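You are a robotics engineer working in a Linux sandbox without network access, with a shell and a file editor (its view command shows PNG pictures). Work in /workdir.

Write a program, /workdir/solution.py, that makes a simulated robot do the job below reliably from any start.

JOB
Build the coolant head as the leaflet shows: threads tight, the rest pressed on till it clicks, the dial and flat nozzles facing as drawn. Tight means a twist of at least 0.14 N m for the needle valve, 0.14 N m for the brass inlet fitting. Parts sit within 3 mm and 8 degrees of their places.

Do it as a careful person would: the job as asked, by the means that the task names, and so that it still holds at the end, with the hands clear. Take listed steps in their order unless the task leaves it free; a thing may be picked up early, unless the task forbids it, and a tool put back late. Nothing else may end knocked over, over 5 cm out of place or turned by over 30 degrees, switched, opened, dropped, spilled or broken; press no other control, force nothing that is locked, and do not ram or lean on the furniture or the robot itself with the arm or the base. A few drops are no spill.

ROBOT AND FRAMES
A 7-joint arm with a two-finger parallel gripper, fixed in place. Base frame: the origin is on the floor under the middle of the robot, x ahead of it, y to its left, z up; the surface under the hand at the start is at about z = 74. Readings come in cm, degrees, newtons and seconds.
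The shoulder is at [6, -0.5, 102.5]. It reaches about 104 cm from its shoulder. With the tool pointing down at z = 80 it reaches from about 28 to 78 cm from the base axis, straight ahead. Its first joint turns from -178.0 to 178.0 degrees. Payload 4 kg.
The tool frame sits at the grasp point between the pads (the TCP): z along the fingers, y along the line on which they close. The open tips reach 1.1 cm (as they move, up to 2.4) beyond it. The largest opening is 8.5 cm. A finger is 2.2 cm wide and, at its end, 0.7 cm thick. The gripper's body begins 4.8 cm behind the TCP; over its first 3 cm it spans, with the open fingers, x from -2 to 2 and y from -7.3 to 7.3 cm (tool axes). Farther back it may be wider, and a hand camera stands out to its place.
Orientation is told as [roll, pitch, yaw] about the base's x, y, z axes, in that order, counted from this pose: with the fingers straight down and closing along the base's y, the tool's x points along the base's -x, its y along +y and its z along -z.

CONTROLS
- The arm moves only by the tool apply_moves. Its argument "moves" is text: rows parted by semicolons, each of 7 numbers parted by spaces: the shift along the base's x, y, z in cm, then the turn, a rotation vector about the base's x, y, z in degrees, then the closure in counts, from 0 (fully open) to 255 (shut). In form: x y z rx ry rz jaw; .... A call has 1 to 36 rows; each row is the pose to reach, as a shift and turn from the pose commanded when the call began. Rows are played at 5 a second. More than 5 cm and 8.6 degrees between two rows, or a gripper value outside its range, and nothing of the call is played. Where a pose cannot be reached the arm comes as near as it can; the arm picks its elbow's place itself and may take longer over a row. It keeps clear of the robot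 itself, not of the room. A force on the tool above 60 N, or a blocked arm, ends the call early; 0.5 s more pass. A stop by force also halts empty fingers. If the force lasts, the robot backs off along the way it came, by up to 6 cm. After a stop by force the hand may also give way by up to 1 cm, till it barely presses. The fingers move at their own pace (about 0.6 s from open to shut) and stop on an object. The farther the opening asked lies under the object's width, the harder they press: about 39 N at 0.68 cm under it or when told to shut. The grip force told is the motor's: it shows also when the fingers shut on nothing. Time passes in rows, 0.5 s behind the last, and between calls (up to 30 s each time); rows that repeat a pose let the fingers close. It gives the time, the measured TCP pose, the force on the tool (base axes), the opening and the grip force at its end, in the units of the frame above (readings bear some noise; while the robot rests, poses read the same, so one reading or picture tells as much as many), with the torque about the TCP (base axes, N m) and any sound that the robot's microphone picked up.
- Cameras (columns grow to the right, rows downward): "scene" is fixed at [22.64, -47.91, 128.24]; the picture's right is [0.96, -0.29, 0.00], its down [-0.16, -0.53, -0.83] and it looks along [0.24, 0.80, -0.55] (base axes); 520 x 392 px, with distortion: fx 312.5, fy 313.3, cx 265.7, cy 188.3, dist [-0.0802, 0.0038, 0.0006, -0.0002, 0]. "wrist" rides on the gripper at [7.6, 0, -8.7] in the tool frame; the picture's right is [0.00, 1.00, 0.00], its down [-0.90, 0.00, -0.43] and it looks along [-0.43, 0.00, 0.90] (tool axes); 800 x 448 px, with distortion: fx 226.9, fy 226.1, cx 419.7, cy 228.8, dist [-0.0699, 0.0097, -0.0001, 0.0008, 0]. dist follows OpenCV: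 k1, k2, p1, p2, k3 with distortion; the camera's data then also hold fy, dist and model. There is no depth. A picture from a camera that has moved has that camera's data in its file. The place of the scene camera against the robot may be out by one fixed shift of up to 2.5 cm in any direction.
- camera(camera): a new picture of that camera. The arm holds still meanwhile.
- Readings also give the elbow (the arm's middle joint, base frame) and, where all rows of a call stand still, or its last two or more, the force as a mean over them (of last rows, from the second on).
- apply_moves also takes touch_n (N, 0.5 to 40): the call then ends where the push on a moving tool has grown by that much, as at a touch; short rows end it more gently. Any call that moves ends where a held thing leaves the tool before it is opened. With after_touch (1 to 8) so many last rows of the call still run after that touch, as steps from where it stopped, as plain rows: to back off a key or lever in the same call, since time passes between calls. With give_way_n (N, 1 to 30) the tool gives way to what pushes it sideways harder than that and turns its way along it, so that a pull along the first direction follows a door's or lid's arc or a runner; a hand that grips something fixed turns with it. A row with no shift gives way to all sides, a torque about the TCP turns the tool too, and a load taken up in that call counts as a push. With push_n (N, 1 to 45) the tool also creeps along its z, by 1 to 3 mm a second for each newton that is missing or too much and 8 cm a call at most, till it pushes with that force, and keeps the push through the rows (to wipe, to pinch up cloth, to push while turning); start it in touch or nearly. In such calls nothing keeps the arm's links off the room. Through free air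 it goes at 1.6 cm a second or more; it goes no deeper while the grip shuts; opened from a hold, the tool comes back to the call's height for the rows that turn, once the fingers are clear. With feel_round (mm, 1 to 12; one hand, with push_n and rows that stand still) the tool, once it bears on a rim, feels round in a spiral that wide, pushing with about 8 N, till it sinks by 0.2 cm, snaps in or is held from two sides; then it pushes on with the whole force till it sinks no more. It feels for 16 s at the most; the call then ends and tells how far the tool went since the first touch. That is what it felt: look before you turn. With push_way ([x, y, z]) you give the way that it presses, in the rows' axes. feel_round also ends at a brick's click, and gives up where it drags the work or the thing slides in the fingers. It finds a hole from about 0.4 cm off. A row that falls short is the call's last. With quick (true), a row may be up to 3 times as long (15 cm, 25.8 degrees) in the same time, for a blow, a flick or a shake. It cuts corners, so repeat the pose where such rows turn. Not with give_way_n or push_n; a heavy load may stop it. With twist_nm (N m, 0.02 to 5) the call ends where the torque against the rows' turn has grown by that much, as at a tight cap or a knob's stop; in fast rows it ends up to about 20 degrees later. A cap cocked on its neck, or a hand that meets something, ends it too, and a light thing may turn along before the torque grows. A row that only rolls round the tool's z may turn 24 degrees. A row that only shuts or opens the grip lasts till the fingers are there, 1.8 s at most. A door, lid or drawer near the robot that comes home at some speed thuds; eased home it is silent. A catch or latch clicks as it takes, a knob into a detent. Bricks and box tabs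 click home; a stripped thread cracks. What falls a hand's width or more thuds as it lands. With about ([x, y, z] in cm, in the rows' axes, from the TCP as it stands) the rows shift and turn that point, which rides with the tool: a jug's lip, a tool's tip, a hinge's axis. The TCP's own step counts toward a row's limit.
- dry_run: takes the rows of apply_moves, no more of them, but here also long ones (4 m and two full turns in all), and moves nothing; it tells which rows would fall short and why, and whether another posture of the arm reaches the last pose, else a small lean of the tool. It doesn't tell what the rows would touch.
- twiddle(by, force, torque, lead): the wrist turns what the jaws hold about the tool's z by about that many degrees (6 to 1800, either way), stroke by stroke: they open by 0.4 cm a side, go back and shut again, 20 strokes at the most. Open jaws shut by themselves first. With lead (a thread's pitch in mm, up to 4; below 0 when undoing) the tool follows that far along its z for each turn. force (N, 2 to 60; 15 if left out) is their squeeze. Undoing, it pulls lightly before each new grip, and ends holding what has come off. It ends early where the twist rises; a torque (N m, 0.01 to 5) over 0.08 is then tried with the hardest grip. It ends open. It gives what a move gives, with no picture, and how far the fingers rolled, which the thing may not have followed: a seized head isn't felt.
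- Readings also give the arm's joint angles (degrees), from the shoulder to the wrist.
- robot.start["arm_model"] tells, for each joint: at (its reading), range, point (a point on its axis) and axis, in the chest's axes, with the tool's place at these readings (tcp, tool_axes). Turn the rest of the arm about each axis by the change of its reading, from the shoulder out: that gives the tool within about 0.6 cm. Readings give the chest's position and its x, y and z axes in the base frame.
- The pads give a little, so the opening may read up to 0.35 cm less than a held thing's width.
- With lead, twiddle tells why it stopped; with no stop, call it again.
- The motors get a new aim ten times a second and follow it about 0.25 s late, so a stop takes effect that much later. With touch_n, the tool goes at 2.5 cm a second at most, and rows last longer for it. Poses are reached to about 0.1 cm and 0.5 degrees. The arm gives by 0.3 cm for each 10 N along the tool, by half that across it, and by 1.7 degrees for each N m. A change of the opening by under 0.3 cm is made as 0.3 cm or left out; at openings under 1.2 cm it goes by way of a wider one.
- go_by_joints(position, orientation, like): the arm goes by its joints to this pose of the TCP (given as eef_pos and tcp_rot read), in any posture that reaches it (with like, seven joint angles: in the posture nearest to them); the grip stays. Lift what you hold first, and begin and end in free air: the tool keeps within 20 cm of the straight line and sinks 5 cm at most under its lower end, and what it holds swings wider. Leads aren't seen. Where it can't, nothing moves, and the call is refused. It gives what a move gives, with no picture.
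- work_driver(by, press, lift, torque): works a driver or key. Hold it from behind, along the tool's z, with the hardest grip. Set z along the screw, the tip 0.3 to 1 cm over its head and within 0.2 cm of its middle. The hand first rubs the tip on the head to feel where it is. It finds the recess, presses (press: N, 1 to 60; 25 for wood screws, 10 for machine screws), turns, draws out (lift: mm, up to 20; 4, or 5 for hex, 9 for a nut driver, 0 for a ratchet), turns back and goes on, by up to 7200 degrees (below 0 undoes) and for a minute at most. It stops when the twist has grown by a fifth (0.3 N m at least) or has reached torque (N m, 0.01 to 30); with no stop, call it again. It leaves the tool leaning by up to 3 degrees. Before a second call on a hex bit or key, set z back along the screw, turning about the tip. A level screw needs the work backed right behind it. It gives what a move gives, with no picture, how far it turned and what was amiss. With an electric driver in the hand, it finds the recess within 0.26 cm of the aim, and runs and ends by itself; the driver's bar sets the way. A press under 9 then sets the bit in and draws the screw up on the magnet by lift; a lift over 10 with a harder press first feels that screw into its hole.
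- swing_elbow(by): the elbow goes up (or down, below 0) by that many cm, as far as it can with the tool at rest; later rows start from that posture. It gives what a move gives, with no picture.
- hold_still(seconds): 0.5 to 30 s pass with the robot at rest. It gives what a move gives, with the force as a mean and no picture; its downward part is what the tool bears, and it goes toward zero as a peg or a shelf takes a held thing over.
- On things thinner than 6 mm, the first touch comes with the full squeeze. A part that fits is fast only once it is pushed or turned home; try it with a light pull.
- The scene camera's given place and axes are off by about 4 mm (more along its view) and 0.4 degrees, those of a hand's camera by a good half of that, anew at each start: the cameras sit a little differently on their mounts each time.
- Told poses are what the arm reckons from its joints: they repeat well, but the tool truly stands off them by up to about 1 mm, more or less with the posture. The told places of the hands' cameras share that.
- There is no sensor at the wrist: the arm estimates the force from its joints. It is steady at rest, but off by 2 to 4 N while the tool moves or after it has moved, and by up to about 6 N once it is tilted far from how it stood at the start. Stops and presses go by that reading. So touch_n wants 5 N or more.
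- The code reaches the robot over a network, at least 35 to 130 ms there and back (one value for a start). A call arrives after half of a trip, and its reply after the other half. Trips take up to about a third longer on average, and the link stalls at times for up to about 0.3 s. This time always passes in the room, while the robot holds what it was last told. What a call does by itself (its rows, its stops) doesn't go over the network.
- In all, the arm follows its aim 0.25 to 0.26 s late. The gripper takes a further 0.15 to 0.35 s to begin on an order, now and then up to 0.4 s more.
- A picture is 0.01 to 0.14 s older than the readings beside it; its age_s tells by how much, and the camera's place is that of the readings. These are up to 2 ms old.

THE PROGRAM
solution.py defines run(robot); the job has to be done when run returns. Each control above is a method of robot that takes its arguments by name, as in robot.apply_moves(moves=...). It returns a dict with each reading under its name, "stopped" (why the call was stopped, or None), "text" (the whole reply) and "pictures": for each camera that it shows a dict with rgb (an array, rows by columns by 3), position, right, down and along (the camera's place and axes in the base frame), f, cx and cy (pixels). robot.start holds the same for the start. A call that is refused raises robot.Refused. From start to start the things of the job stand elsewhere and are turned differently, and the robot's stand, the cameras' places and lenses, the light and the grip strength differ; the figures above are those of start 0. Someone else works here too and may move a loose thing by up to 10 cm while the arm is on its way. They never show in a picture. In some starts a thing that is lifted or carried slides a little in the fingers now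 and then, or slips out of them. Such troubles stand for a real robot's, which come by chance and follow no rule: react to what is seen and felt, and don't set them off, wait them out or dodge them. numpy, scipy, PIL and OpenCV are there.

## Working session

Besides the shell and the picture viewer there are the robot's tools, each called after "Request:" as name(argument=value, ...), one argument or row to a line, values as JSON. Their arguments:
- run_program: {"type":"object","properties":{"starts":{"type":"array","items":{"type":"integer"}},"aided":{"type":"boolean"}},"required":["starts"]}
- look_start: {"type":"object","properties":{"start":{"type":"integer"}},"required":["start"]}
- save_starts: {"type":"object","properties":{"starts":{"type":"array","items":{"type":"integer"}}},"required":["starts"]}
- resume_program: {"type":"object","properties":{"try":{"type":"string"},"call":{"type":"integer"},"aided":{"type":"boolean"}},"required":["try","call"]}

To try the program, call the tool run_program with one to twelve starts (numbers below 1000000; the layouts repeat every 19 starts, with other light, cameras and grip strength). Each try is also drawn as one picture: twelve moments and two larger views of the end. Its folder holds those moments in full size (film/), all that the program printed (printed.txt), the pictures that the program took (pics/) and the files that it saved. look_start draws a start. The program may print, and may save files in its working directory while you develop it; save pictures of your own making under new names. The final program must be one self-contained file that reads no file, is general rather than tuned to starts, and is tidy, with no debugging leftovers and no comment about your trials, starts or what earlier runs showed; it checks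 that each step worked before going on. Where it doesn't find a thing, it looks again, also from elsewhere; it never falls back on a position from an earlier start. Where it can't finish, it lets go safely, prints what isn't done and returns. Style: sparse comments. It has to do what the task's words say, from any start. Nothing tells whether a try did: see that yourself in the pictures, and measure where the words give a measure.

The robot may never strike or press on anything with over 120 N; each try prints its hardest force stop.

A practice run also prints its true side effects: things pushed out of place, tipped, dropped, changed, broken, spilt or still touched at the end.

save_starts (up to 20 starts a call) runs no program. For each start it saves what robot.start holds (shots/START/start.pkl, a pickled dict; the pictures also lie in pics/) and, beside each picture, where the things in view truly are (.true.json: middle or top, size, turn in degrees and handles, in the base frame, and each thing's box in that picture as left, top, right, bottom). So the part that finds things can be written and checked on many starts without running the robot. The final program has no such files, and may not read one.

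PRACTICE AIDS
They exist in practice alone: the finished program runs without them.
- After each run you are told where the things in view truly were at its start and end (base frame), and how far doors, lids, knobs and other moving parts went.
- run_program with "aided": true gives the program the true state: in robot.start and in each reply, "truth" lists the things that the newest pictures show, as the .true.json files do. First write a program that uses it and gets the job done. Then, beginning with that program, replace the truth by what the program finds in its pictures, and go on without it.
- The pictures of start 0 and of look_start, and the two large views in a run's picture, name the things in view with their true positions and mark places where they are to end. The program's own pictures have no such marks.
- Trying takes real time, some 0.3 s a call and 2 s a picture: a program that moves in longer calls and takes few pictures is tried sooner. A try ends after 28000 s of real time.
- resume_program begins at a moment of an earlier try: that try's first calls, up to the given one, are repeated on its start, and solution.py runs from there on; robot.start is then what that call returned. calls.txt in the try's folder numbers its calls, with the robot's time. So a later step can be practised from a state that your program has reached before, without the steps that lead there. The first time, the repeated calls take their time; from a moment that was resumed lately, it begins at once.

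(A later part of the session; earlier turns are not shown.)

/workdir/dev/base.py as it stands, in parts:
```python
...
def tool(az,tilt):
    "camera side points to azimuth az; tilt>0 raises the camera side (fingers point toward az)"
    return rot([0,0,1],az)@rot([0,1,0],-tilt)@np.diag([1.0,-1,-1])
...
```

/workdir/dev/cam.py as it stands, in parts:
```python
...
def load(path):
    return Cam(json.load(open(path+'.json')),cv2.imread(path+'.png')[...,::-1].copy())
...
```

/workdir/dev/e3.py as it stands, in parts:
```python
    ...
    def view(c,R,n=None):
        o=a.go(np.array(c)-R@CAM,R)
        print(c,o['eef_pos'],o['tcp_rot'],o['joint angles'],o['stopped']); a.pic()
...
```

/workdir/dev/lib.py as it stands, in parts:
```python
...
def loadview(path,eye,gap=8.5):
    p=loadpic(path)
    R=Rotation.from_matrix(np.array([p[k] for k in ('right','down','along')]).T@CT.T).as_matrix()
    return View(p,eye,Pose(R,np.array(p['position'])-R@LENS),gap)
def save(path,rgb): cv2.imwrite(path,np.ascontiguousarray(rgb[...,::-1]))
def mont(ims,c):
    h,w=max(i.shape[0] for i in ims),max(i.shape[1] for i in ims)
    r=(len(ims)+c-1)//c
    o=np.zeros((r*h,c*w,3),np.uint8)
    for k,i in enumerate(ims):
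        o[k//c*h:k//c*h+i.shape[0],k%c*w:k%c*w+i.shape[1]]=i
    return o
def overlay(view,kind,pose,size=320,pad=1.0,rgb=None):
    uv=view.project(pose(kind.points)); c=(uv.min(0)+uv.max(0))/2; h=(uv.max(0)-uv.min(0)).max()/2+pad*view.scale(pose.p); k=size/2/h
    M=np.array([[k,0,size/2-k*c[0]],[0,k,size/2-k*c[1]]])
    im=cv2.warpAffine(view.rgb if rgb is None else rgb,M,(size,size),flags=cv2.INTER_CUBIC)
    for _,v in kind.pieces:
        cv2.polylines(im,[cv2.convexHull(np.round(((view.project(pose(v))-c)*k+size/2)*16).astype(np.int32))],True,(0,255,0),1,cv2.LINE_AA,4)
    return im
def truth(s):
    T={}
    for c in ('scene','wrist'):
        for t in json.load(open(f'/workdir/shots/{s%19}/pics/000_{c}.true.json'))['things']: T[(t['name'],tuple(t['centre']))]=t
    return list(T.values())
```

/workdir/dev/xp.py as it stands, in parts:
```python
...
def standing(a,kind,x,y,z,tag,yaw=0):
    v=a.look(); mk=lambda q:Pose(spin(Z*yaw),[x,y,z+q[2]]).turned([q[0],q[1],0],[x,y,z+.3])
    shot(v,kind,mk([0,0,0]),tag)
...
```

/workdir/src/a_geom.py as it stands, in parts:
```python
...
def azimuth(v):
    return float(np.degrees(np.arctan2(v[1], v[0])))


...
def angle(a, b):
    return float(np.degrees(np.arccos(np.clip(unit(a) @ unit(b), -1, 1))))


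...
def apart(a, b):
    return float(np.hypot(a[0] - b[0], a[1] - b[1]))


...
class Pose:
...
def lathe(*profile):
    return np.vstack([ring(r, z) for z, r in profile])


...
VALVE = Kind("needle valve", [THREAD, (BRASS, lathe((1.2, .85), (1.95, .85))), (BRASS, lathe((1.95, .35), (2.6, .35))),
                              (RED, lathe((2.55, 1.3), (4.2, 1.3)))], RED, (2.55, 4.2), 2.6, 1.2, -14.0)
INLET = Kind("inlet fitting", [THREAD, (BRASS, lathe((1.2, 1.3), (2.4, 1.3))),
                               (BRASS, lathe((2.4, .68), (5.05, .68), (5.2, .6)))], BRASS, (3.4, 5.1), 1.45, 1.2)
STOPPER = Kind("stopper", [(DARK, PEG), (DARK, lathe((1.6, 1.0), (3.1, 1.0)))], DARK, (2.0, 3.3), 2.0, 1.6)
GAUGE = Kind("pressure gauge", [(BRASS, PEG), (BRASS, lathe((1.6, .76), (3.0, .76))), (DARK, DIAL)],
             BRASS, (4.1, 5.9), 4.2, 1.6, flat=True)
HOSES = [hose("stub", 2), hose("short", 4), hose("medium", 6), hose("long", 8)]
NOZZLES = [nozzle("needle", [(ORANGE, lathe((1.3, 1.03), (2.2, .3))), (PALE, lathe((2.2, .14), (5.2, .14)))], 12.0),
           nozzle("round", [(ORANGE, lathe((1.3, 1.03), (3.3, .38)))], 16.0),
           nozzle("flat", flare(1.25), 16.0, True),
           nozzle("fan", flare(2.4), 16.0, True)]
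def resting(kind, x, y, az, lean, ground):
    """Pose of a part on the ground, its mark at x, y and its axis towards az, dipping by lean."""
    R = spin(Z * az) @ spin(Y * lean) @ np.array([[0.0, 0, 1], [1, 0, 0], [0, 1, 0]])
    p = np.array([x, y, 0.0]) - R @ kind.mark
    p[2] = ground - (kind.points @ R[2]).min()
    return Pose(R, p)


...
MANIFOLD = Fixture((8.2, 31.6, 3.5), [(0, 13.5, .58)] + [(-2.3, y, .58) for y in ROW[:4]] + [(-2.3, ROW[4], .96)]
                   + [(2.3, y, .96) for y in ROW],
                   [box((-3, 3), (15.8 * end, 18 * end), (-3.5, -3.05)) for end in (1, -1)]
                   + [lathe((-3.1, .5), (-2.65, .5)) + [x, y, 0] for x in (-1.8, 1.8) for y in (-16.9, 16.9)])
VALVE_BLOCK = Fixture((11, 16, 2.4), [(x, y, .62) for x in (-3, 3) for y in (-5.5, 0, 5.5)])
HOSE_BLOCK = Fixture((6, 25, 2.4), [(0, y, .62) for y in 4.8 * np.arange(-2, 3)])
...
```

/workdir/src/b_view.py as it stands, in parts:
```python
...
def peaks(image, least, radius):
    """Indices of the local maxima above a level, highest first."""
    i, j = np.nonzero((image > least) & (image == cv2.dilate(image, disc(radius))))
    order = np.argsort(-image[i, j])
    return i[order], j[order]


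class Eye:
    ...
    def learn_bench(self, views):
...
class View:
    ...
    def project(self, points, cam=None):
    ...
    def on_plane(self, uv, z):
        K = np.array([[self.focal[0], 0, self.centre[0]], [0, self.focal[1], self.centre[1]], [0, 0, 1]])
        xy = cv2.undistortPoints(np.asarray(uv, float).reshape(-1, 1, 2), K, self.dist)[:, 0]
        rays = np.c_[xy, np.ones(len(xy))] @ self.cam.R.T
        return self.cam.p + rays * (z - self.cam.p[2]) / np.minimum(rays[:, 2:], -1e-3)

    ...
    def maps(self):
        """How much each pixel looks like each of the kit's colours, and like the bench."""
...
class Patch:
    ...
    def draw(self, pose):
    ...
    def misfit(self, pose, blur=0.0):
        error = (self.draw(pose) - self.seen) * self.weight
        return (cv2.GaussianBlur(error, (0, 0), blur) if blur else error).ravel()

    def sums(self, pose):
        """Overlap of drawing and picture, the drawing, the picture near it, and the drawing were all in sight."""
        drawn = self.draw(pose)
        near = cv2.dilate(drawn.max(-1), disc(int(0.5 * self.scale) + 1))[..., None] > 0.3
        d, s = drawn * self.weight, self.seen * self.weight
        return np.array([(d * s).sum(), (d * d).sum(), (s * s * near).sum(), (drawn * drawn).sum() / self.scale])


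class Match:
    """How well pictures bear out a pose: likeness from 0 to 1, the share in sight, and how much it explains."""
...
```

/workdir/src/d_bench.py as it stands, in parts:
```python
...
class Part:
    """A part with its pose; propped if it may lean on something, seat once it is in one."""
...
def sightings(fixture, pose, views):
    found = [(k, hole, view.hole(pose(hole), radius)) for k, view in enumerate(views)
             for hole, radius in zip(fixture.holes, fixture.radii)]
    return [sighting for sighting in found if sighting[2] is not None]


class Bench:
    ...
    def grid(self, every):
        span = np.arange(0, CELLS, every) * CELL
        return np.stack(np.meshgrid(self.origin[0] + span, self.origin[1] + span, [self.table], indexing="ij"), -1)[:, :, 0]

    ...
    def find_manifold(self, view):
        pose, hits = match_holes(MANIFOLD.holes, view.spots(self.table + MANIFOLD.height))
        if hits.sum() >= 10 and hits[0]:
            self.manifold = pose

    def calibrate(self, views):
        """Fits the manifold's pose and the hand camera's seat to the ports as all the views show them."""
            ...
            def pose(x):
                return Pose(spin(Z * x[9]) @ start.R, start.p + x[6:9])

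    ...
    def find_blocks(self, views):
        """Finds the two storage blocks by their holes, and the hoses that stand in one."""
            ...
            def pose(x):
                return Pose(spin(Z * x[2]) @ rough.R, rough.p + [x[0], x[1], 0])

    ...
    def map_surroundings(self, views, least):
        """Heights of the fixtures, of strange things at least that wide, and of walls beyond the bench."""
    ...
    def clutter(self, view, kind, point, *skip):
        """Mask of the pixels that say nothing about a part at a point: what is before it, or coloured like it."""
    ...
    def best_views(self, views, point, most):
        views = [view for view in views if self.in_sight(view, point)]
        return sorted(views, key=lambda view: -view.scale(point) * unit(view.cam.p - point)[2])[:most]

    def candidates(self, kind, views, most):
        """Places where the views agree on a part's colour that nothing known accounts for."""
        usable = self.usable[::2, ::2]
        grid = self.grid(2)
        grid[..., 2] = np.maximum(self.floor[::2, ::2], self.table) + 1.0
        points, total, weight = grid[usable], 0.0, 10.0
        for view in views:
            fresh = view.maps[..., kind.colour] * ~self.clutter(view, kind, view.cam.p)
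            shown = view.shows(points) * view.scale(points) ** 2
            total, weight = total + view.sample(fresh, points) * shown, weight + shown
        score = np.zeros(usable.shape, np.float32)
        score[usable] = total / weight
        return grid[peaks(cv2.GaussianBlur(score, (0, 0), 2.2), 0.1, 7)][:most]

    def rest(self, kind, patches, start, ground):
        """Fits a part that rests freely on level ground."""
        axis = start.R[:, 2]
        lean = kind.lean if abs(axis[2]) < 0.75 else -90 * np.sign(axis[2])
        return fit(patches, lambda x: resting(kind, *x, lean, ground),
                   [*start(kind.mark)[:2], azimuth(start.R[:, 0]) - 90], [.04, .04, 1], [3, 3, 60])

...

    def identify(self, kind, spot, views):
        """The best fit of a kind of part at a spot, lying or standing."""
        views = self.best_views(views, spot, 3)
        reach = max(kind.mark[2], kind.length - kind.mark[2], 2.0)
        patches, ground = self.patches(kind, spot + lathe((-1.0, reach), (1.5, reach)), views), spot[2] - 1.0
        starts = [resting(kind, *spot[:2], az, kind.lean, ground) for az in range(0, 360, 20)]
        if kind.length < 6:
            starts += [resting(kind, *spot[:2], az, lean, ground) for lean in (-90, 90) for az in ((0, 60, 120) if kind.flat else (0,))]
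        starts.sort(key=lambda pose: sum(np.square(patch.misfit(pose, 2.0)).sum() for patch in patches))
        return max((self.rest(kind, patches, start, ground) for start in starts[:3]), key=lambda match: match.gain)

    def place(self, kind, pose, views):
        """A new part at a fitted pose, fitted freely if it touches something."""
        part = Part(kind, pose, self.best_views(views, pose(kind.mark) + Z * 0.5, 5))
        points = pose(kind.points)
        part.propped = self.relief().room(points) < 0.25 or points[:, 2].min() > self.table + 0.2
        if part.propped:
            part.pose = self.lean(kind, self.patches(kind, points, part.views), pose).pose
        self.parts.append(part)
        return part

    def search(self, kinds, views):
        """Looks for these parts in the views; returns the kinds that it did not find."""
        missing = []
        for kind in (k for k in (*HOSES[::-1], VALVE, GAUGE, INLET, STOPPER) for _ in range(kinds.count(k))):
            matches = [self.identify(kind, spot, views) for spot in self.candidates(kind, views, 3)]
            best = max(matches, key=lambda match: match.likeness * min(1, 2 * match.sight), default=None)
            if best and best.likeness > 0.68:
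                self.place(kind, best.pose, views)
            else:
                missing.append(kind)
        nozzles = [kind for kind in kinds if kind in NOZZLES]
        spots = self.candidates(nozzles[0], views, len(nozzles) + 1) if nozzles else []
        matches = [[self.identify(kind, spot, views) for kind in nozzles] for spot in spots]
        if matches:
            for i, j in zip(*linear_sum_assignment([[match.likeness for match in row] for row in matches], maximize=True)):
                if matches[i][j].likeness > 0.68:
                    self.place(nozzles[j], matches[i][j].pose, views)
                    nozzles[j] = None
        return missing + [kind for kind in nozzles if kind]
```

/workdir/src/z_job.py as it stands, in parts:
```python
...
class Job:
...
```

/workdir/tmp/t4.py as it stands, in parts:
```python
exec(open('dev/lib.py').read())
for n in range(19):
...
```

Request:
run_program(
  starts=[29,30,31,32,33,34,36,37],
)

```text
start 29: the program ran to its end; ended at 56 s after 31 calls; force stops 0; side effects: none; picture: runs/017_start29/film.png
truly, at the start (base frame, cm): needle valve middle [58.2, 31.3, 75.1], turned 90.0 degrees; needle valve middle [45.5, 23.8, 75.1], turned -124.0 degrees; needle valve middle [41.6, 49.8, 75.1], turned 101.0 degrees; needle valve middle [67.7, 50.9, 75.1], turned -140.0 degrees; brass inlet fitting middle [42.5, 44.0, 75.2], turned 4.0 degrees; black stopper middle [71.5, 68.3, 75.0], turned 127.0 degrees; pressure gauge middle [73.3, 7.3, 75.1], turned 19.0 degrees; stub coolant hose middle [41.4, -24.1, 75.0], turned -60.0 degrees; short coolant hose middle [58.5, 5.5, 79.6], turned -101.0 degrees; medium coolant hose middle [55.8, -8.7, 81.1], turned -101.0 degrees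; long coolant hose middle [57.6, 0.8, 82.5], turned -101.0 degrees; needle nozzle middle [78.9, -6.1, 74.7], turned 111.0 degrees; round nozzle middle [66.8, -20.4, 74.9], turned 169.0 degrees; flat nozzle middle [82.1, 11.9, 74.8], turned 173.0 degrees; fan nozzle middle [66.2, 21.2, 74.8], turned 153.0 degrees; hose block middle [57.6, 0.8, 75.2], turned -101.0 degrees
truly, at the end (base frame, cm): needle valve middle [45.5, 23.8, 75.1], turned -124.0 degrees; needle valve middle [41.6, 49.8, 75.1], turned 101.0 degrees; needle valve middle [67.7, 50.9, 75.1], turned -140.0 degrees; brass inlet fitting middle [42.5, 44.0, 75.2], turned 4.0 degrees; pressure gauge middle [73.3, 7.3, 75.1], turned 19.0 degrees; stub coolant hose middle [41.4, -24.1, 75.0], turned -60.0 degrees; short coolant hose middle [58.5, 5.5, 79.6], turned -101.0 degrees; medium coolant hose middle [55.8, -8.7, 81.1], turned -101.0 degrees; long coolant hose middle [57.6, 0.8, 82.5], turned -101.0 degrees; needle nozzle middle [78.9, -6.1, 74.7], turned 111.0 degrees; round nozzle middle [66.8, -20.4, 74.9], turned 169.0 degrees; flat nozzle middle [82.1, 11.9, 74.8], turned 173.0 degrees; fan nozzle middle [66.2, 21.2, 74.8], turned 153.0 degrees; torch middle [88.5, -13.0, 76.2], turned -74.0 degrees; hose block middle [57.6, 0.8, 75.2], turned -101.0 degrees
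14 [51.45 24.93 77.47] -0.14002481198627023 [0.19 0.2  0.46] [-0.25 -0.06 -0.06] 42.77544188499451

start 30: the program ran to its end; ended at 58 s after 31 calls; force stops 0; side effects: none; picture: runs/017_start30/film.png
truly, at the start (base frame, cm): needle valve middle [63.3, 22.2, 75.1], turned 155.0 degrees; needle valve middle [74.8, 16.5, 75.1], turned 87.0 degrees; needle valve middle [67.6, 6.8, 75.1], turned 136.0 degrees; needle valve middle [72.1, 46.1, 75.1], turned 40.0 degrees; brass inlet fitting middle [48.3, 35.2, 75.2], turned 93.0 degrees; black stopper middle [41.1, 48.5, 75.0], turned -10.0 degrees; pressure gauge middle [41.2, -17.7, 75.1], turned 14.0 degrees; stub coolant hose middle [73.6, -8.2, 75.0], turned -52.0 degrees; short coolant hose middle [66.0, -8.4, 79.6], turned -91.0 degrees; medium coolant hose middle [65.9, -22.8, 81.1], turned -91.0 degrees; long coolant hose middle [66.0, -13.2, 82.5], turned -91.0 degrees; needle nozzle middle [40.4, -7.5, 74.7], turned 89.0 degrees; round nozzle middle [84.8, -21.4, 74.9], turned -73.0 degrees; flat nozzle middle [41.5, 9.7, 74.8], turned -16.0 degrees; fan nozzle middle [46.3, -7.4, 74.8], turned 160.0 degrees; hose block middle [66.0, -13.2, 75.2], turned -91.0 degrees
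truly, at the end (base frame, cm): needle valve middle [63.3, 22.2, 75.1], turned 155.0 degrees; needle valve middle [74.8, 16.5, 75.1], turned 87.0 degrees; needle valve middle [67.6, 6.8, 75.1], turned 136.0 degrees; needle valve middle [72.1, 46.1, 75.1], turned 40.0 degrees; brass inlet fitting middle [48.3, 35.2, 75.2], turned 93.0 degrees; black stopper middle [41.1, 48.5, 75.0], turned -10.0 degrees; pressure gauge middle [41.2, -17.7, 75.1], turned 14.0 degrees; stub coolant hose middle [73.6, -8.2, 75.0], turned -52.0 degrees; short coolant hose middle [66.0, -8.4, 79.6], turned -91.0 degrees; medium coolant hose middle [65.9, -22.8, 81.1], turned -91.0 degrees; long coolant hose middle [66.0, -13.2, 82.5], turned -91.0 degrees; needle nozzle middle [40.4, -7.5, 74.7], turned 89.0 degrees; round nozzle middle [84.8, -21.4, 74.9], turned -73.0 degrees; flat nozzle middle [41.5, 9.7, 74.8], turned -16.0 degrees; fan nozzle middle [46.3, -7.4, 74.8], turned 160.0 degrees; hose block middle [66.0, -13.2, 75.2], turned -91.0 degrees
14 [56.56 10.1  77.42] -0.040386109986030184 [0.17 0.1  0.29] [ 0.08  0.   -0.14] 43.83400297164917

start 31: the program ran to its end; ended at 54 s after 31 calls; force stops 0; side effects: none; picture: runs/017_start31/film.png
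truly, at the start (base frame, cm): needle valve middle [43.8, 52.9, 75.1], turned 24.0 degrees; needle valve middle [42.8, 31.6, 75.1], turned 128.0 degrees; needle valve middle [51.7, 66.1, 75.1], turned 42.0 degrees; needle valve middle [61.1, 41.9, 75.1], turned 159.0 degrees; brass inlet fitting middle [48.5, 45.1, 75.2], turned -27.0 degrees; black stopper middle [41.1, 65.8, 75.0], turned 121.0 degrees; pressure gauge middle [53.5, -11.1, 75.1], turned -159.0 degrees; stub coolant hose middle [41.1, 22.2, 75.0], turned 78.0 degrees; short coolant hose middle [61.6, 6.2, 79.6], turned -90.0 degrees; medium coolant hose middle [61.6, -8.2, 81.1], turned -90.0 degrees; long coolant hose middle [61.6, 1.4, 82.5], turned -90.0 degrees; needle nozzle middle [39.7, -6.9, 74.7], turned -32.0 degrees; round nozzle middle [78.4, -1.9, 74.9], turned -48.0 degrees; flat nozzle middle [52.2, -1.4, 74.8], turned 112.0 degrees; fan nozzle middle [37.8, -18.6, 74.8], turned 5.0 degrees; valve block middle [56.0, 54.5, 75.2], turned -90.0 degrees
truly, at the end (base frame, cm): needle valve middle [43.8, 52.9, 75.1], turned 24.0 degrees; needle valve middle [42.8, 31.6, 75.1], turned 128.0 degrees; needle valve middle [51.7, 66.1, 75.1], turned 42.0 degrees; needle valve middle [61.1, 41.9, 75.1], turned 159.0 degrees; brass inlet fitting middle [48.5, 45.1, 75.2], turned -27.0 degrees; black stopper middle [41.1, 65.8, 75.0], turned 121.0 degrees; pressure gauge middle [53.5, -11.1, 75.1], turned -159.0 degrees; stub coolant hose middle [41.1, 22.2, 75.0], turned 78.0 degrees; short coolant hose middle [61.6, 6.2, 79.6], turned -90.0 degrees; medium coolant hose middle [61.6, -8.2, 81.1], turned -90.0 degrees; long coolant hose middle [61.6, 1.4, 82.5], turned -90.0 degrees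; needle nozzle middle [39.7, -6.9, 74.7], turned -32.0 degrees; round nozzle middle [78.4, -1.9, 74.9], turned -48.0 degrees; flat nozzle middle [52.2, -1.4, 74.8], turned 112.0 degrees; fan nozzle middle [37.8, -18.6, 74.8], turned 5.0 degrees; torch middle [88.5, -13.0, 76.2], turned -74.0 degrees
14 [51.43 24.98 77.41] -0.01365730437430485 [-0.04 -0.22  0.32] [-0.06  0.17  0.02] 44.243985414505005

start 32: the program ran to its end; ended at 54 s after 31 calls; force stops 0; side effects: none; picture: runs/017_start32/film.png
truly, at the start (base frame, cm): needle valve middle [42.7, 35.2, 75.1], turned 118.0 degrees; needle valve middle [63.9, 58.6, 75.1], turned 122.0 degrees; needle valve middle [45.9, 47.9, 75.1], turned 93.0 degrees; needle valve middle [46.9, 56.9, 75.1], turned 135.0 degrees; brass inlet fitting middle [55.5, 54.2, 75.2], turned -147.0 degrees; pressure gauge middle [63.6, 15.7, 75.1], turned 2.0 degrees; stub coolant hose middle [66.0, -34.6, 75.0], turned 50.0 degrees; short coolant hose middle [62.9, -2.6, 79.6], turned -96.0 degrees; medium coolant hose middle [61.3, -17.0, 81.1], turned -96.0 degrees; long coolant hose middle [62.3, -7.4, 82.5], turned -96.0 degrees; needle nozzle middle [38.5, -11.1, 74.7], turned 128.0 degrees; round nozzle middle [79.2, -15.9, 74.9], turned -17.0 degrees; flat nozzle middle [51.5, -4.6, 74.8], turned 71.0 degrees; fan nozzle middle [72.8, -6.6, 74.8], turned -7.0 degrees; valve block middle [59.0, 43.2, 75.2], turned -92.0 degrees
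truly, at the end (base frame, cm): needle valve middle [42.7, 35.2, 75.1], turned 118.0 degrees; needle valve middle [63.9, 58.6, 75.1], turned 122.0 degrees; needle valve middle [45.9, 47.9, 75.1], turned 93.0 degrees; needle valve middle [46.9, 56.9, 75.1], turned 135.0 degrees; brass inlet fitting middle [55.5, 54.2, 75.2], turned -147.0 degrees; pressure gauge middle [63.6, 15.7, 75.1], turned 2.0 degrees; stub coolant hose middle [66.0, -34.6, 75.0], turned 50.0 degrees; short coolant hose middle [62.9, -2.6, 79.6], turned -96.0 degrees; medium coolant hose middle [61.3, -17.0, 81.1], turned -96.0 degrees; long coolant hose middle [62.3, -7.4, 82.5], turned -96.0 degrees; needle nozzle middle [38.5, -11.1, 74.7], turned 128.0 degrees; round nozzle middle [79.2, -15.9, 74.9], turned -17.0 degrees; flat nozzle middle [51.5, -4.6, 74.8], turned 71.0 degrees; fan nozzle middle [72.8, -6.6, 74.8], turned -7.0 degrees; hose block middle [62.3, -7.4, 75.2], turned -96.0 degrees; torch middle [88.5, -23.0, 76.2], turned -74.0 degrees
14 [51.43 15.21 77.37] 0.10380316825823359 [ 0.02 -0.07  0.34] [-0.2  -0.24  0.03] 40.54274272918701

start 33: the program ran to its end; ended at 57 s after 33 calls; force stops 0; side effects: none; picture: runs/017_start33/film.png
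truly, at the start (base frame, cm): needle valve middle [43.2, 41.8, 75.1], turned 119.0 degrees; needle valve middle [69.9, 14.7, 75.1], turned -54.0 degrees; needle valve middle [44.4, 35.0, 75.1], turned 146.0 degrees; needle valve middle [67.5, 40.1, 75.1], turned 70.0 degrees; brass inlet fitting middle [52.5, 46.3, 75.2], turned -95.0 degrees; black stopper middle [66.2, -1.9, 75.0], turned 93.0 degrees; pressure gauge middle [62.3, 17.7, 75.1], turned 165.0 degrees; stub coolant hose middle [38.8, 4.9, 75.0], turned -81.0 degrees; short coolant hose middle [62.1, -14.6, 79.6], turned -86.0 degrees; medium coolant hose middle [63.0, -29.0, 81.1], turned -86.0 degrees; long coolant hose middle [62.4, -19.4, 82.5], turned -86.0 degrees; needle nozzle middle [53.8, -22.8, 74.7], turned -137.0 degrees; round nozzle middle [81.1, -11.1, 74.9], turned 22.0 degrees; flat nozzle middle [53.9, -28.4, 74.8], turned -81.0 degrees; fan nozzle middle [63.4, -37.4, 74.8], turned 58.0 degrees; valve block middle [56.0, 34.5, 75.2], turned -90.0 degrees
truly, at the end (base frame, cm): needle valve middle [43.2, 41.8, 75.1], turned 119.0 degrees; needle valve middle [69.9, 14.7, 75.1], turned -54.0 degrees; needle valve middle [44.4, 35.0, 75.1], turned 146.0 degrees; needle valve middle [67.5, 40.1, 75.1], turned 70.0 degrees; brass inlet fitting middle [52.5, 46.3, 75.2], turned -95.0 degrees; black stopper middle [66.2, -1.9, 75.0], turned 93.0 degrees; pressure gauge middle [62.3, 17.7, 75.1], turned 165.0 degrees; stub coolant hose middle [38.8, 4.9, 75.0], turned -81.0 degrees; short coolant hose middle [62.1, -14.6, 79.6], turned -86.0 degrees; medium coolant hose middle [63.0, -29.0, 81.1], turned -86.0 degrees; long coolant hose middle [62.4, -19.4, 82.5], turned -86.0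 degrees; needle nozzle middle [53.8, -22.8, 74.7], turned -137.0 degrees; round nozzle middle [81.1, -11.1, 74.9], turned 22.0 degrees; flat nozzle middle [53.9, -28.4, 74.8], turned -81.0 degrees; fan nozzle middle [63.4, -37.4, 74.8], turned 58.0 degrees; hose block middle [62.4, -19.4, 75.2], turned -86.0 degrees
15 [51.48  4.91 77.44] -0.03311063971871123 [0.04 0.01 0.17] [0.13 0.09 0.16] 46.04115867614746

start 34: the program ran to its end; ended at 57 s after 31 calls; force stops 0; side effects: none; picture: runs/017_start34/film.png
truly, at the start (base frame, cm): needle valve middle [54.1, 57.9, 75.1], turned 64.0 degrees; needle valve middle [69.2, 32.8, 75.1], turned 85.0 degrees; needle valve middle [49.7, 34.0, 75.3], turned -96.0 degrees; needle valve middle [63.5, 46.5, 75.1], turned 124.0 degrees; brass inlet fitting middle [41.4, 35.7, 75.2], turned -138.0 degrees; black stopper middle [33.7, 36.7, 75.0], turned 60.0 degrees; pressure gauge middle [64.4, 28.1, 75.1], turned -4.0 degrees; stub coolant hose middle [57.3, -1.4, 75.0], turned -102.0 degrees; short coolant hose middle [62.0, -5.2, 79.6], turned -90.0 degrees; medium coolant hose middle [62.0, -19.6, 81.1], turned -90.0 degrees; long coolant hose middle [62.0, -10.0, 82.5], turned -90.0 degrees; needle nozzle middle [60.3, 19.2, 74.7], turned -42.0 degrees; round nozzle middle [71.6, -19.8, 74.9], turned -46.0 degrees; flat nozzle middle [43.7, -22.2, 74.8], turned 142.0 degrees; fan nozzle middle [44.3, -11.0, 74.8], turned -32.0 degrees; hose block middle [62.0, -10.0, 75.2], turned -90.0 degrees
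truly, at the end (base frame, cm): needle valve middle [54.1, 57.9, 75.1], turned 64.0 degrees; needle valve middle [69.2, 32.8, 75.1], turned 85.0 degrees; needle valve middle [49.7, 34.0, 75.3], turned -96.0 degrees; needle valve middle [63.5, 46.5, 75.1], turned 124.0 degrees; brass inlet fitting middle [41.4, 35.7, 75.2], turned -138.0 degrees; black stopper middle [33.7, 36.7, 75.0], turned 60.0 degrees; pressure gauge middle [64.4, 28.1, 75.1], turned -4.0 degrees; stub coolant hose middle [57.3, -1.4, 75.0], turned -102.0 degrees; short coolant hose middle [62.0, -5.2, 79.6], turned -90.0 degrees; medium coolant hose middle [62.0, -19.6, 81.1], turned -90.0 degrees; long coolant hose middle [62.0, -10.0, 82.5], turned -90.0 degrees; needle nozzle middle [60.3, 19.2, 74.7], turned -42.0 degrees; round nozzle middle [71.6, -19.8, 74.9], turned -46.0 degrees; flat nozzle middle [43.7, -22.2, 74.8], turned 142.0 degrees; fan nozzle middle [44.3, -11.0, 74.8], turned -32.0 degrees; hose block middle [62.0, -10.0, 75.2], turned -90.0 degrees
14 [51.56 15.11 77.41] 0.02959600202645144 [ 0.05 -0.05 -0.17] [-0.07 -0.04  0.04] 41.12646150588989

start 36: the program ran to its end; ended at 57 s after 32 calls; force stops 0; side effects: none; picture: runs/017_start36/film.png
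truly, at the start (base frame, cm): needle valve middle [66.9, 36.0, 75.1], turned -169.0 degrees; needle valve middle [61.8, 66.3, 75.1], turned 108.0 degrees; needle valve middle [67.3, 27.7, 75.1], turned 86.0 degrees; needle valve middle [65.2, 44.6, 75.1], turned 141.0 degrees; brass inlet fitting middle [44.4, 60.4, 75.2], turned -54.0 degrees; black stopper middle [60.9, 32.8, 75.0], turned 11.0 degrees; pressure gauge middle [77.6, 6.3, 75.1], turned -8.0 degrees; stub coolant hose middle [66.5, 18.2, 75.0], turned -17.0 degrees; short coolant hose middle [61.5, 11.2, 79.6], turned -83.0 degrees; medium coolant hose middle [63.2, -3.1, 81.1], turned -83.0 degrees; long coolant hose middle [62.0, 6.4, 82.5], turned -83.0 degrees; needle nozzle middle [42.9, 9.5, 74.7], turned -171.0 degrees; round nozzle middle [44.6, 2.6, 74.9], turned 139.0 degrees; flat nozzle middle [45.0, -6.2, 74.8], turned 33.0 degrees; fan nozzle middle [51.0, -17.4, 74.8], turned 147.0 degrees; hose block middle [62.0, 6.4, 75.2], turned -83.0 degrees
truly, at the end (base frame, cm): needle valve middle [66.9, 36.0, 75.1], turned -169.0 degrees; needle valve middle [61.8, 66.3, 75.1], turned 108.0 degrees; needle valve middle [67.3, 27.7, 75.1], turned 86.0 degrees; needle valve middle [65.2, 44.6, 75.1], turned 141.0 degrees; brass inlet fitting middle [44.4, 60.4, 75.2], turned -54.0 degrees; black stopper middle [60.9, 32.8, 75.0], turned 11.0 degrees; pressure gauge middle [77.6, 6.3, 75.1], turned -8.0 degrees; stub coolant hose middle [66.5, 18.2, 75.0], turned -17.0 degrees; short coolant hose middle [61.5, 11.2, 79.6], turned -83.0 degrees; medium coolant hose middle [63.2, -3.1, 81.1], turned -83.0 degrees; long coolant hose middle [62.0, 6.4, 82.5], turned -83.0 degrees; needle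 nozzle middle [42.9, 9.5, 74.7], turned -171.0 degrees; round nozzle middle [44.6, 2.6, 74.9], turned 139.0 degrees; flat nozzle middle [45.0, -6.2, 74.8], turned 33.0 degrees; fan nozzle middle [51.0, -17.4, 74.8], turned 147.0 degrees; torch middle [88.5, -13.0, 76.2], turned -74.0 degrees
14 [51.49 25.12 77.43] -0.022372188878345908 [0.08 0.11 0.49] [-0.04  0.07  0.07] 43.83893060684204

start 37: the program ran to its end; ended at 55 s after 31 calls; force stops 0; side effects: none; picture: runs/017_start37/film.png
truly, at the start (base frame, cm): needle valve middle [44.8, 49.5, 75.1], turned 22.0 degrees; needle valve middle [61.9, 40.9, 75.1], turned -142.0 degrees; needle valve middle [60.1, 20.6, 75.1], turned -51.0 degrees; needle valve middle [46.0, 67.2, 75.1], turned 162.0 degrees; brass inlet fitting middle [65.5, 31.6, 75.2], turned 25.0 degrees; black stopper middle [60.3, 36.6, 75.0], turned -151.0 degrees; pressure gauge middle [67.5, 27.1, 75.1], turned 0.0 degrees; stub coolant hose middle [48.2, -19.2, 75.0], turned 153.0 degrees; short coolant hose middle [60.6, 0.6, 79.6], turned -88.0 degrees; medium coolant hose middle [61.1, -13.8, 81.1], turned -88.0 degrees; long coolant hose middle [60.7, -4.2, 82.5], turned -88.0 degrees; needle nozzle middle [50.4, -4.2, 74.7], turned -59.0 degrees; round nozzle middle [70.5, -14.4, 74.9], turned -119.0 degrees; flat nozzle middle [66.9, 14.0, 74.8], turned -46.0 degrees; fan nozzle middle [45.4, 7.6, 74.8], turned 10.0 degrees; hose block middle [60.7, -4.2, 75.2], turned -88.0 degrees
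truly, at the end (base frame, cm): needle valve middle [44.8, 49.5, 75.1], turned 22.0 degrees; needle valve middle [61.9, 40.9, 75.1], turned -142.0 degrees; needle valve middle [60.1, 20.6, 75.1], turned -51.0 degrees; needle valve middle [46.0, 67.2, 75.1], turned 162.0 degrees; brass inlet fitting middle [65.5, 31.6, 75.2], turned 25.0 degrees; black stopper middle [60.3, 36.6, 75.0], turned -151.0 degrees; pressure gauge middle [67.5, 27.1, 75.1], turned 0.0 degrees; stub coolant hose middle [48.2, -19.2, 75.0], turned 153.0 degrees; short coolant hose middle [60.6, 0.6, 79.6], turned -88.0 degrees; medium coolant hose middle [61.1, -13.8, 81.1], turned -88.0 degrees; long coolant hose middle [60.7, -4.2, 82.5], turned -88.0 degrees; needle nozzle middle [50.4, -4.2, 74.7], turned -59.0 degrees; round nozzle middle [70.5, -14.4, 74.9], turned -119.0 degrees; flat nozzle middle [66.9, 14.0, 74.8], turned -46.0 degrees; fan nozzle middle [45.4, 7.6, 74.8], turned 10.0 degrees; hose block middle [60.7, -4.2, 75.2], turned -88.0 degrees
14 [51.38 24.92 77.44] 0.06997633552556085 [ 0.06  0.06 -0.16] [-0.04 -0.11 -0.02] 43.981433629989624
```

```bash
cd /workdir && ls runs/016_start19/pics | head -8; cat >> dev/lib.py <<'E'
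KIT=[VALVE]*4+[INLET,STOPPER,GAUGE]+HOSES+NOZZLES
def folder(n): return [d for d in sorted(glob.glob(f'/workdir/runs/01[567]_start{n}'))][-1]
class Dummy:
    class Refused(Exception): pass
    def __init__(s,n): s.start=pickle.load(open(f'/workdir/shots/{n%19}/start.pkl','rb'))
def survey_views(n,job):
    F=[f[:-4] for f in sorted(glob.glob(folder(n)+'/pics/*_wrist.png')) if not f.split('/')[-1].startswith('000')]
    return [loadview(f,job.arm.eye) for f in F]
def tname(kind): return {'inlet fitting':'inlet','stopper':'stopper'}.get(kind.name,kind.name.replace(' hose',' coolant hose'))
E
cat > tmp/d1.py <<'E'
exec(open('dev/lib.py').read())
for n in map(int,sys.argv[1:]):
    job=Job(Dummy(n)); b=job.bench; V=survey_views(n,job); t=time.time()
    for v in V:
        if not b.manifold: b.find_manifold(v)
    b.calibrate(V); job.arm.eye.learn_bench(V); t1=time.time()
    b.parts=b.find_blocks(V); t2=time.time()
    b.map_surroundings(V,6.5); t3=time.time()
    want=list(KIT)
    for p in b.parts:
        if p.kind in want: want.remove(p.kind)
    miss=b.search(want,V); t4=time.time()
    b.map_surroundings(V,1.5)
    T=truth(n); out=[]; errs=[]
    for p in b.parts:
        c=[t for t in T if tname(p.kind) in t['name']]
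        if not c: out.append(f'{p.kind.name} no truth {p.middle}'); continue
        t=min(c,key=lambda t:apart(t['centre'],p.middle)); e=p.middle-t['centre']; errs.append(e)
        if np.linalg.norm(e)>.35 or p.propped: out.append(f'{p.kind.name} {e} {"propped" if p.propped else ""}')
    print(n,'fix',len(b.fixtures),'miss',[k.name for k in miss],'rms',np.sqrt(np.median(np.square(errs),0)),out,'t',round(t2-t1),round(t3-t2),round(t4-t3),flush=True)
    pickle.dump(dict(floor=b.floor.astype(np.float16),usable=b.usable,table=b.table,man=(b.manifold.R,b.manifold.p),fix=[([MANIFOLD,VALVE_BLOCK,HOSE_BLOCK].index(f),p.R,p.p) for f,p in b.fixtures],
        eye=(job.arm.eye.shift,job.arm.eye.turn,job.arm.eye.bench),parts=[(KIT.index(p.kind),p.pose.R,p.pose.p,p.propped) for p in b.parts]),open(f'tmp/b{n}.pkl','wb'))
E
export OMP_NUM_THREADS=1 OPENBLAS_NUM_THREADS=1; (python3 tmp/d1.py 19 20 21 > tmp/o1.txt 2>&1 &  python3 tmp/d1.py 25 28 32 > tmp/o2.txt 2>&1; wait); cat tmp/o1.txt tmp/o2.txt
```

```text
000_scene.json
000_scene.png
000_wrist.json
000_wrist.png
003_wrist.json
003_wrist.png
006_wrist.json
006_wrist.png
/workdir/src/b_view.py:78: RuntimeWarning: divide by zero encountered in scalar divide
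  return self.focal[0] / np.linalg.norm(point - self.cam.p, axis=-1)
19 fix 3 miss [] rms [0.17 0.08 0.08] ['fan nozzle [-0.55 -0.49 -0.28] propped'] t 2 1 11
20 fix 3 miss [] rms [0.17 0.06 0.06] ['medium hose [-0.23  0.28 -0.1 ] '] t 1 1 12
21 fix 3 miss [] rms [0.03 0.14 0.04] ['stopper [-18.91  58.7    0.48] ', 'fan nozzle [ 0.63 -0.1  -0.04] '] t 2 1 13
/workdir/src/b_view.py:78: RuntimeWarning: divide by zero encountered in scalar divide
  return self.focal[0] / np.linalg.norm(point - self.cam.p, axis=-1)
25 fix 3 miss [] rms [0.1  0.06 0.05] ['needle valve [ 0.12 -0.03 -0.03] propped', 'needle nozzle [-11.06 -54.17  -0.05] ', 'round nozzle [10.   53.96  0.67] '] t 2 1 12
28 fix 3 miss [] rms [0.05 0.11 0.04] ['stopper [0.14 0.43 0.49] ', 'fan nozzle [-0.35  0.08  1.04] ', 'needle nozzle [-0.14 -0.1   0.18] propped'] t 2 1 12
32 fix 3 miss [] rms [0.08 0.3  0.08] ['short hose [-0.03  0.45 -0.08] ', 'long hose [ 0.04  0.48 -0.08] ', 'medium hose [-0.03  0.54 -0.13] ', 'needle valve [-0.16  0.32 -0.08] ', 'stopper [-0.2   0.43 -0.01] propped', 'round nozzle [ 0.1   0.32 -0.14] ', 'needle nozzle [ 2.67 -0.71 -0.1 ] '] t 2 1 12
```

```bash
cd /workdir && ls runs/017_start32 && python3 - <<'E'
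exec(open('dev/lib.py').read())
print([(t['name'][:8],t['centre']) for t in truth(13)])
E
cat >> dev/lib.py <<'E'
def restore(n):
    job=Job(Dummy(n)); b=job.bench; d=pickle.load(open(f'/workdir/tmp/b{n}.pkl','rb')); e=job.arm.eye
    e.shift,e.turn,e.bench=d['eye']; b.floor=d['floor'].astype(np.float32); b.usable=d['usable']; b.table=d['table']; b.manifold=Pose(*d['man'])
    b.fixtures=[([MANIFOLD,VALVE_BLOCK,HOSE_BLOCK][i],Pose(R,p)) for i,R,p in d['fix']]
    b.parts=[Part(KIT[i],Pose(R,p),(),pr) for i,R,p,pr in d['parts']]
    return job
def tint(view):
    pal=np.array([[255,0,0],[220,220,0],[255,130,0],[0,80,255],[160,0,200],[255,255,255],[50,50,50]],np.float32)
    return np.clip(view.maps@pal,0,255).astype(np.uint8)
E
cat > tmp/d2.py <<'E'
exec(open('dev/lib.py').read())
ims=[]
for a in sys.argv[1:]:
    n,name=a.split(':'); n=int(n); job=restore(n); b=job.bench; V=survey_views(n,job)
    for p in [p for p in b.parts if name in p.kind.name][:1]:
        for v in b.best_views(V,p.middle+Z*.6,2):
            ims+= [overlay(v,p.kind,p.pose,190,1.5),overlay(v,p.kind,p.pose,190,1.5,tint(v))]
        while len(ims)%4: ims.append(np.zeros((190,190,3),np.uint8))
save('tmp/v.png',mont(ims,8))
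E
python3 tmp/d2.py 19:fan 21:stopper 25:'needle noz' 25:round 28:stopper 28:fan 32:'needle noz' 21:fan
```

```text
calls.txt
film
film.png
log.txt
pics
printed.txt
solution.py
[('needle v', [42.7, 35.2, 75.1]), ('needle v', [63.9, 58.6, 75.1]), ('needle v', [45.9, 47.9, 75.1]), ('needle v', [46.9, 56.9, 75.1]), ('brass in', [55.5, 54.2, 75.2]), ('black st', [56.9, 21.9, 75.0]), ('pressure', [63.6, 15.7, 75.1]), ('stub coo', [66.0, -34.6, 75.0]), ('short co', [62.9, -2.6, 79.6]), ('medium c', [61.3, -17.0, 81.1]), ('long coo', [62.3, -7.4, 82.5]), ('needle n', [38.5, -11.1, 74.7]), ('round no', [79.2, -15.9, 74.9]), ('flat noz', [51.5, -4.6, 74.8]), ('fan nozz', [72.8, -6.6, 74.8]), ('valve bl', [59.0, 43.2, 75.2])]
```

View /workdir/tmp/v.png

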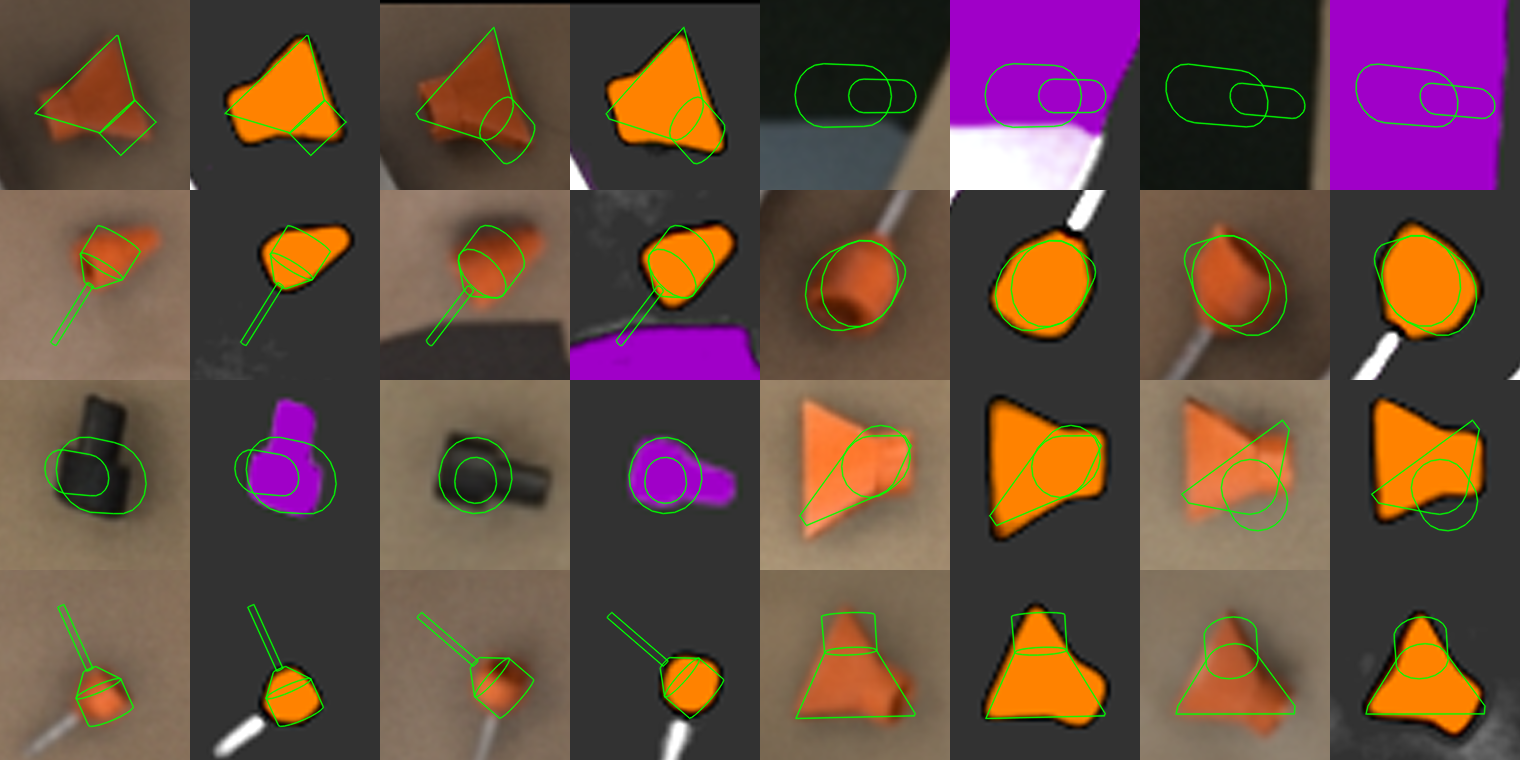

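```bash
cd /workdir && cat > tmp/d3.py <<'E'
exec(open('dev/lib.py').read())
for n in map(int,sys.argv[1:]):
    job=restore(n); b=job.bench; V=survey_views(n,job)
    print(n,b.manifold.p,job.arm.eye.shift,job.arm.eye.turn)
    S=sightings(MANIFOLD,b.manifold,V)
    for k,v in enumerate(V):
        e=np.array([v.on_plane(uv,b.manifold.p[2])[0]-b.manifold(h) for kk,h,uv in S if kk==k])
        if len(e): print(k,len(e),v.cam.p.round(0),round(azimuth(v.tool.R[:,0])),e.mean(0)[:2],e.std(0)[:2],end=' | ')
        for f,p in b.fixtures[1:]:
            e=np.array([v.on_plane(uv,p.p[2])[0]-p(h) for kk,h,uv in sightings(f,p,[v])])
            if len(e): print(len(e),e.mean(0)[:2],end=' ')
        print()
    print([(p.p,round(azimuth(p.R[:,0]),1)) for f,p in b.fixtures[1:]])
E
python3 tmp/d3.py 32; cat runs/017_start32/pics/003_wrist.json | tr -d ' \n' | cut -c1-600
```

```text
32 [51.43 15.21 77.37] [ 0.02 -0.07  0.34] [-0.2  -0.24  0.03]
0 11 [ 58.  14. 112.] 15 [ 0.04 -0.02] [0.02 0.01] | 6 [-0. -0.] 2 [ 0.04 -0.08] 
1 8 [ 52.  12. 104.] 98 [ 0.02 -0.03] [0.01 0.01] | 2 [ 0.05 -0.15] 
2 11 [ 54.   0. 108.] 98 [-0.   -0.02] [0.01 0.02] | 4 [-0.   -0.03] 
3 10 [ 46.  13. 107.] 18 [ 0.02 -0.02] [0.04 0.03] | 6 [0.03 0.06] 2 [ 0.08 -0.15] 
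4 9 [ 44.  28. 108.] -62 [-0.01  0.03] [0.04 0.04] | 3 [-0.02  0.07] 
5 8 [ 50.  18. 104.] -61 [0.02 0.02] [0.01 0.01] | 5 [0.07 0.09] 
6 10 [ 45. -25. 112.] -33 [-0.12 -0.11] [0.03 0.07] | 2 [-0.08 -0.06] 
7 11 [ 53.  -5. 112.] -7 [ 0.04 -0.02] [0.01 0.02] | 4 [0.02 0.06] 2 [ 0.05 -0.07] 
8 11 [ 50.  16. 112.] 20 [ 0.02 -0.02] [0.02 0.01] | 5 [-0.01 -0.02] 2 [ 0.04 -0.1 ] 
9 11 [ 39.  34. 112.] 46 [-0.    0.04] [0.05 0.07] | 3 [-0.02 -0.08] 3 [-0.04 -0.14] 
10 1 [ 54.  49. 112.] 45 [-0.03  0.15] [0. 0.] | 6 [ 0.02 -0.09] 
11 9 [ 71.  23. 112.] 20 [-0.02 -0.01] [0.03 0.03] | 5 [-0.07  0.07] 
12 3 [ 75.  -8. 112.] -7 [-0.05  0.05] [0.04 0.01] | 2 [-0.13  0.34] 2 [-0.06 -0.01] 

[(array([58.95, 43.51, 76.27]), -2.2), (array([62.34, -6.92, 76.27]), 173.6)]
{"position":[58.08,14.01,112.0],"right":[0.2579,-0.9662,0.0044],"down":[-0.9505,-0.2529,0.1807],"along":[-0.1735,-0.0508,-0.9835],"f":226.9,"cx":419.7,"cy":228.8,"fy":226.1,"dist":[-0.0699,0.0097,-0.0001,0.0008,0],"model":"radial","age_s":0.043}
```

```bash
cd /workdir && python3 - <<'E'
s=open('src/b_view.py').read()
s=s.replace('''    def sums(self, pose):''','''    def centred(self, pose):
        """The pose moved level to where its drawing lies best on the picture."""
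        reach, mark = int(1.3 * self.scale), pose(self.kind.mark)
        worth = np.pad((2 * self.seen - 0.8) * self.weight ** 2, ((reach, reach), (reach, reach), (0, 0)))
        shift = np.array(cv2.minMaxLoc(cv2.matchTemplate(worth, self.draw(pose), cv2.TM_CCORR))[3]) - reach
        return pose + (self.view.on_plane(self.view.project(mark) + shift, mark[2])[0] - mark)

    def sums(self, pose):''')
open('src/b_view.py','w').write(s)
s=open('src/d_bench.py').read()
s=s.replace("self.clutter(view, kind, view.cam.p)","self.clutter(view, kind, view.cam.p - Z)")
s=s.replace('''        return grid[peaks(cv2.GaussianBlur(score, (0, 0), 2.2), 0.1, 7)][:most]''','''        return grid[peaks((cv2.GaussianBlur(score, (0, 0), 2.2) - cv2.GaussianBlur(score, (0, 0), 8)) * usable, 0.08, 8)][:most]''')
a=s.index('    def identify'); b=s.index('    def place')
s=s[:a]+'''    def identify(self, kind, spot, views):
        """The best fit of a kind of part at a spot, lying or standing."""
        reach = max(kind.mark[2], kind.length - kind.mark[2]) + 0.8
        patches = self.patches(kind, spot + lathe((-1.0, reach), (1.5, reach)), self.best_views(views, spot, 3))
        ways = [(az, kind.lean) for az in range(0, 360, 15)]
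        if kind.length < 6:
            ways += [(az, lean) for lean in (-90, 90) for az in range(0, 180, 30 if kind.flat else 180)]
        starts = [patch.centred(resting(kind, *spot[:2], *way, spot[2] - 1.0)) for patch in patches[:1] for way in ways]
        starts.sort(key=lambda pose: sum(np.square(patch.misfit(pose, 1.0)).sum() for patch in patches))
        starts = [pose for k, pose in enumerate(starts) if all(angle(pose.R[:, 2], other.R[:, 2]) > 25 for other in starts[:k])]
        return max((self.rest(kind, patches, start, spot[2] - 1.0) for start in starts[:3]),
                   key=lambda match: match.gain, default=Match([], None))

'''+s[b:]
s=s.replace("self.candidates(kind, views, 3)]","self.candidates(kind, views, 4)]")
open('src/d_bench.py','w').write(s)
E
export OMP_NUM_THREADS=1 OPENBLAS_NUM_THREADS=1; sed -i 's/>.35 or/>.6 or/' tmp/d1.py; (python3 tmp/d1.py 19 20 21 22 23 24 25 26 27 28 > tmp/o1.txt 2>&1 &  python3 tmp/d1.py 29 30 31 32 33 34 35 36 37 > tmp/o2.txt 2>&1; wait); cat tmp/o1.txt tmp/o2.txt
```

```text
Traceback (most recent call last):
  File "/workdir/tmp/d1.py", line 12, in <module>
    miss=b.search(want,V); t4=time.time()
  File "/workdir/src/d_bench.py", line 294, in search
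    matches = [self.identify(kind, spot, views) for spot in self.candidates(kind, views, 4)]
               ~~~~~~~~~~~~~^^^^^^^^^^^^^^^^^^^
  File "/workdir/src/d_bench.py", line 274, in identify
    starts = [patch.centred(resting(kind, *spot[:2], *way, spot[2] - 1.0)) for patch in patches[:1] for way in ways]
              ~~~~~~~~~~~~~^^^^^^^^^^^^^^^^^^^^^^^^^^^^^^^^^^^^^^^^^^^^^^^
  File "/workdir/src/b_view.py", line 195, in centred
    shift = np.array(cv2.minMaxLoc(cv2.matchTemplate(worth, self.draw(pose), cv2.TM_CCORR))[3]) - reach
                                   ~~~~~~~~~~~~~~~~~^^^^^^^^^^^^^^^^^^^^^^^^^^^^^^^^^^^^^^
cv2.error: OpenCV(4.12.0) /io/opencv/modules/imgproc/src/templmatch.cpp:1168: error: (-215:Assertion failed) (depth == CV_8U || depth == CV_32F) && type == _templ.type() && _img.dims() <= 2 in function 'matchTemplate'

Traceback (most recent call last):
  File "/workdir/tmp/d1.py", line 12, in <module>
    miss=b.search(want,V); t4=time.time()
  File "/workdir/src/d_bench.py", line 294, in search
    matches = [self.identify(kind, spot, views) for spot in self.candidates(kind, views, 4)]
               ~~~~~~~~~~~~~^^^^^^^^^^^^^^^^^^^
  File "/workdir/src/d_bench.py", line 274, in identify
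    starts = [patch.centred(resting(kind, *spot[:2], *way, spot[2] - 1.0)) for patch in patches[:1] for way in ways]
              ~~~~~~~~~~~~~^^^^^^^^^^^^^^^^^^^^^^^^^^^^^^^^^^^^^^^^^^^^^^^
  File "/workdir/src/b_view.py", line 195, in centred
    shift = np.array(cv2.minMaxLoc(cv2.matchTemplate(worth, self.draw(pose), cv2.TM_CCORR))[3]) - reach
                                   ~~~~~~~~~~~~~~~~~^^^^^^^^^^^^^^^^^^^^^^^^^^^^^^^^^^^^^^
cv2.error: OpenCV(4.12.0) /io/opencv/modules/imgproc/src/templmatch.cpp:1168: error: (-215:Assertion failed) (depth == CV_8U || depth == CV_32F) && type == _templ.type() && _img.dims() <= 2 in function 'matchTemplate'
```

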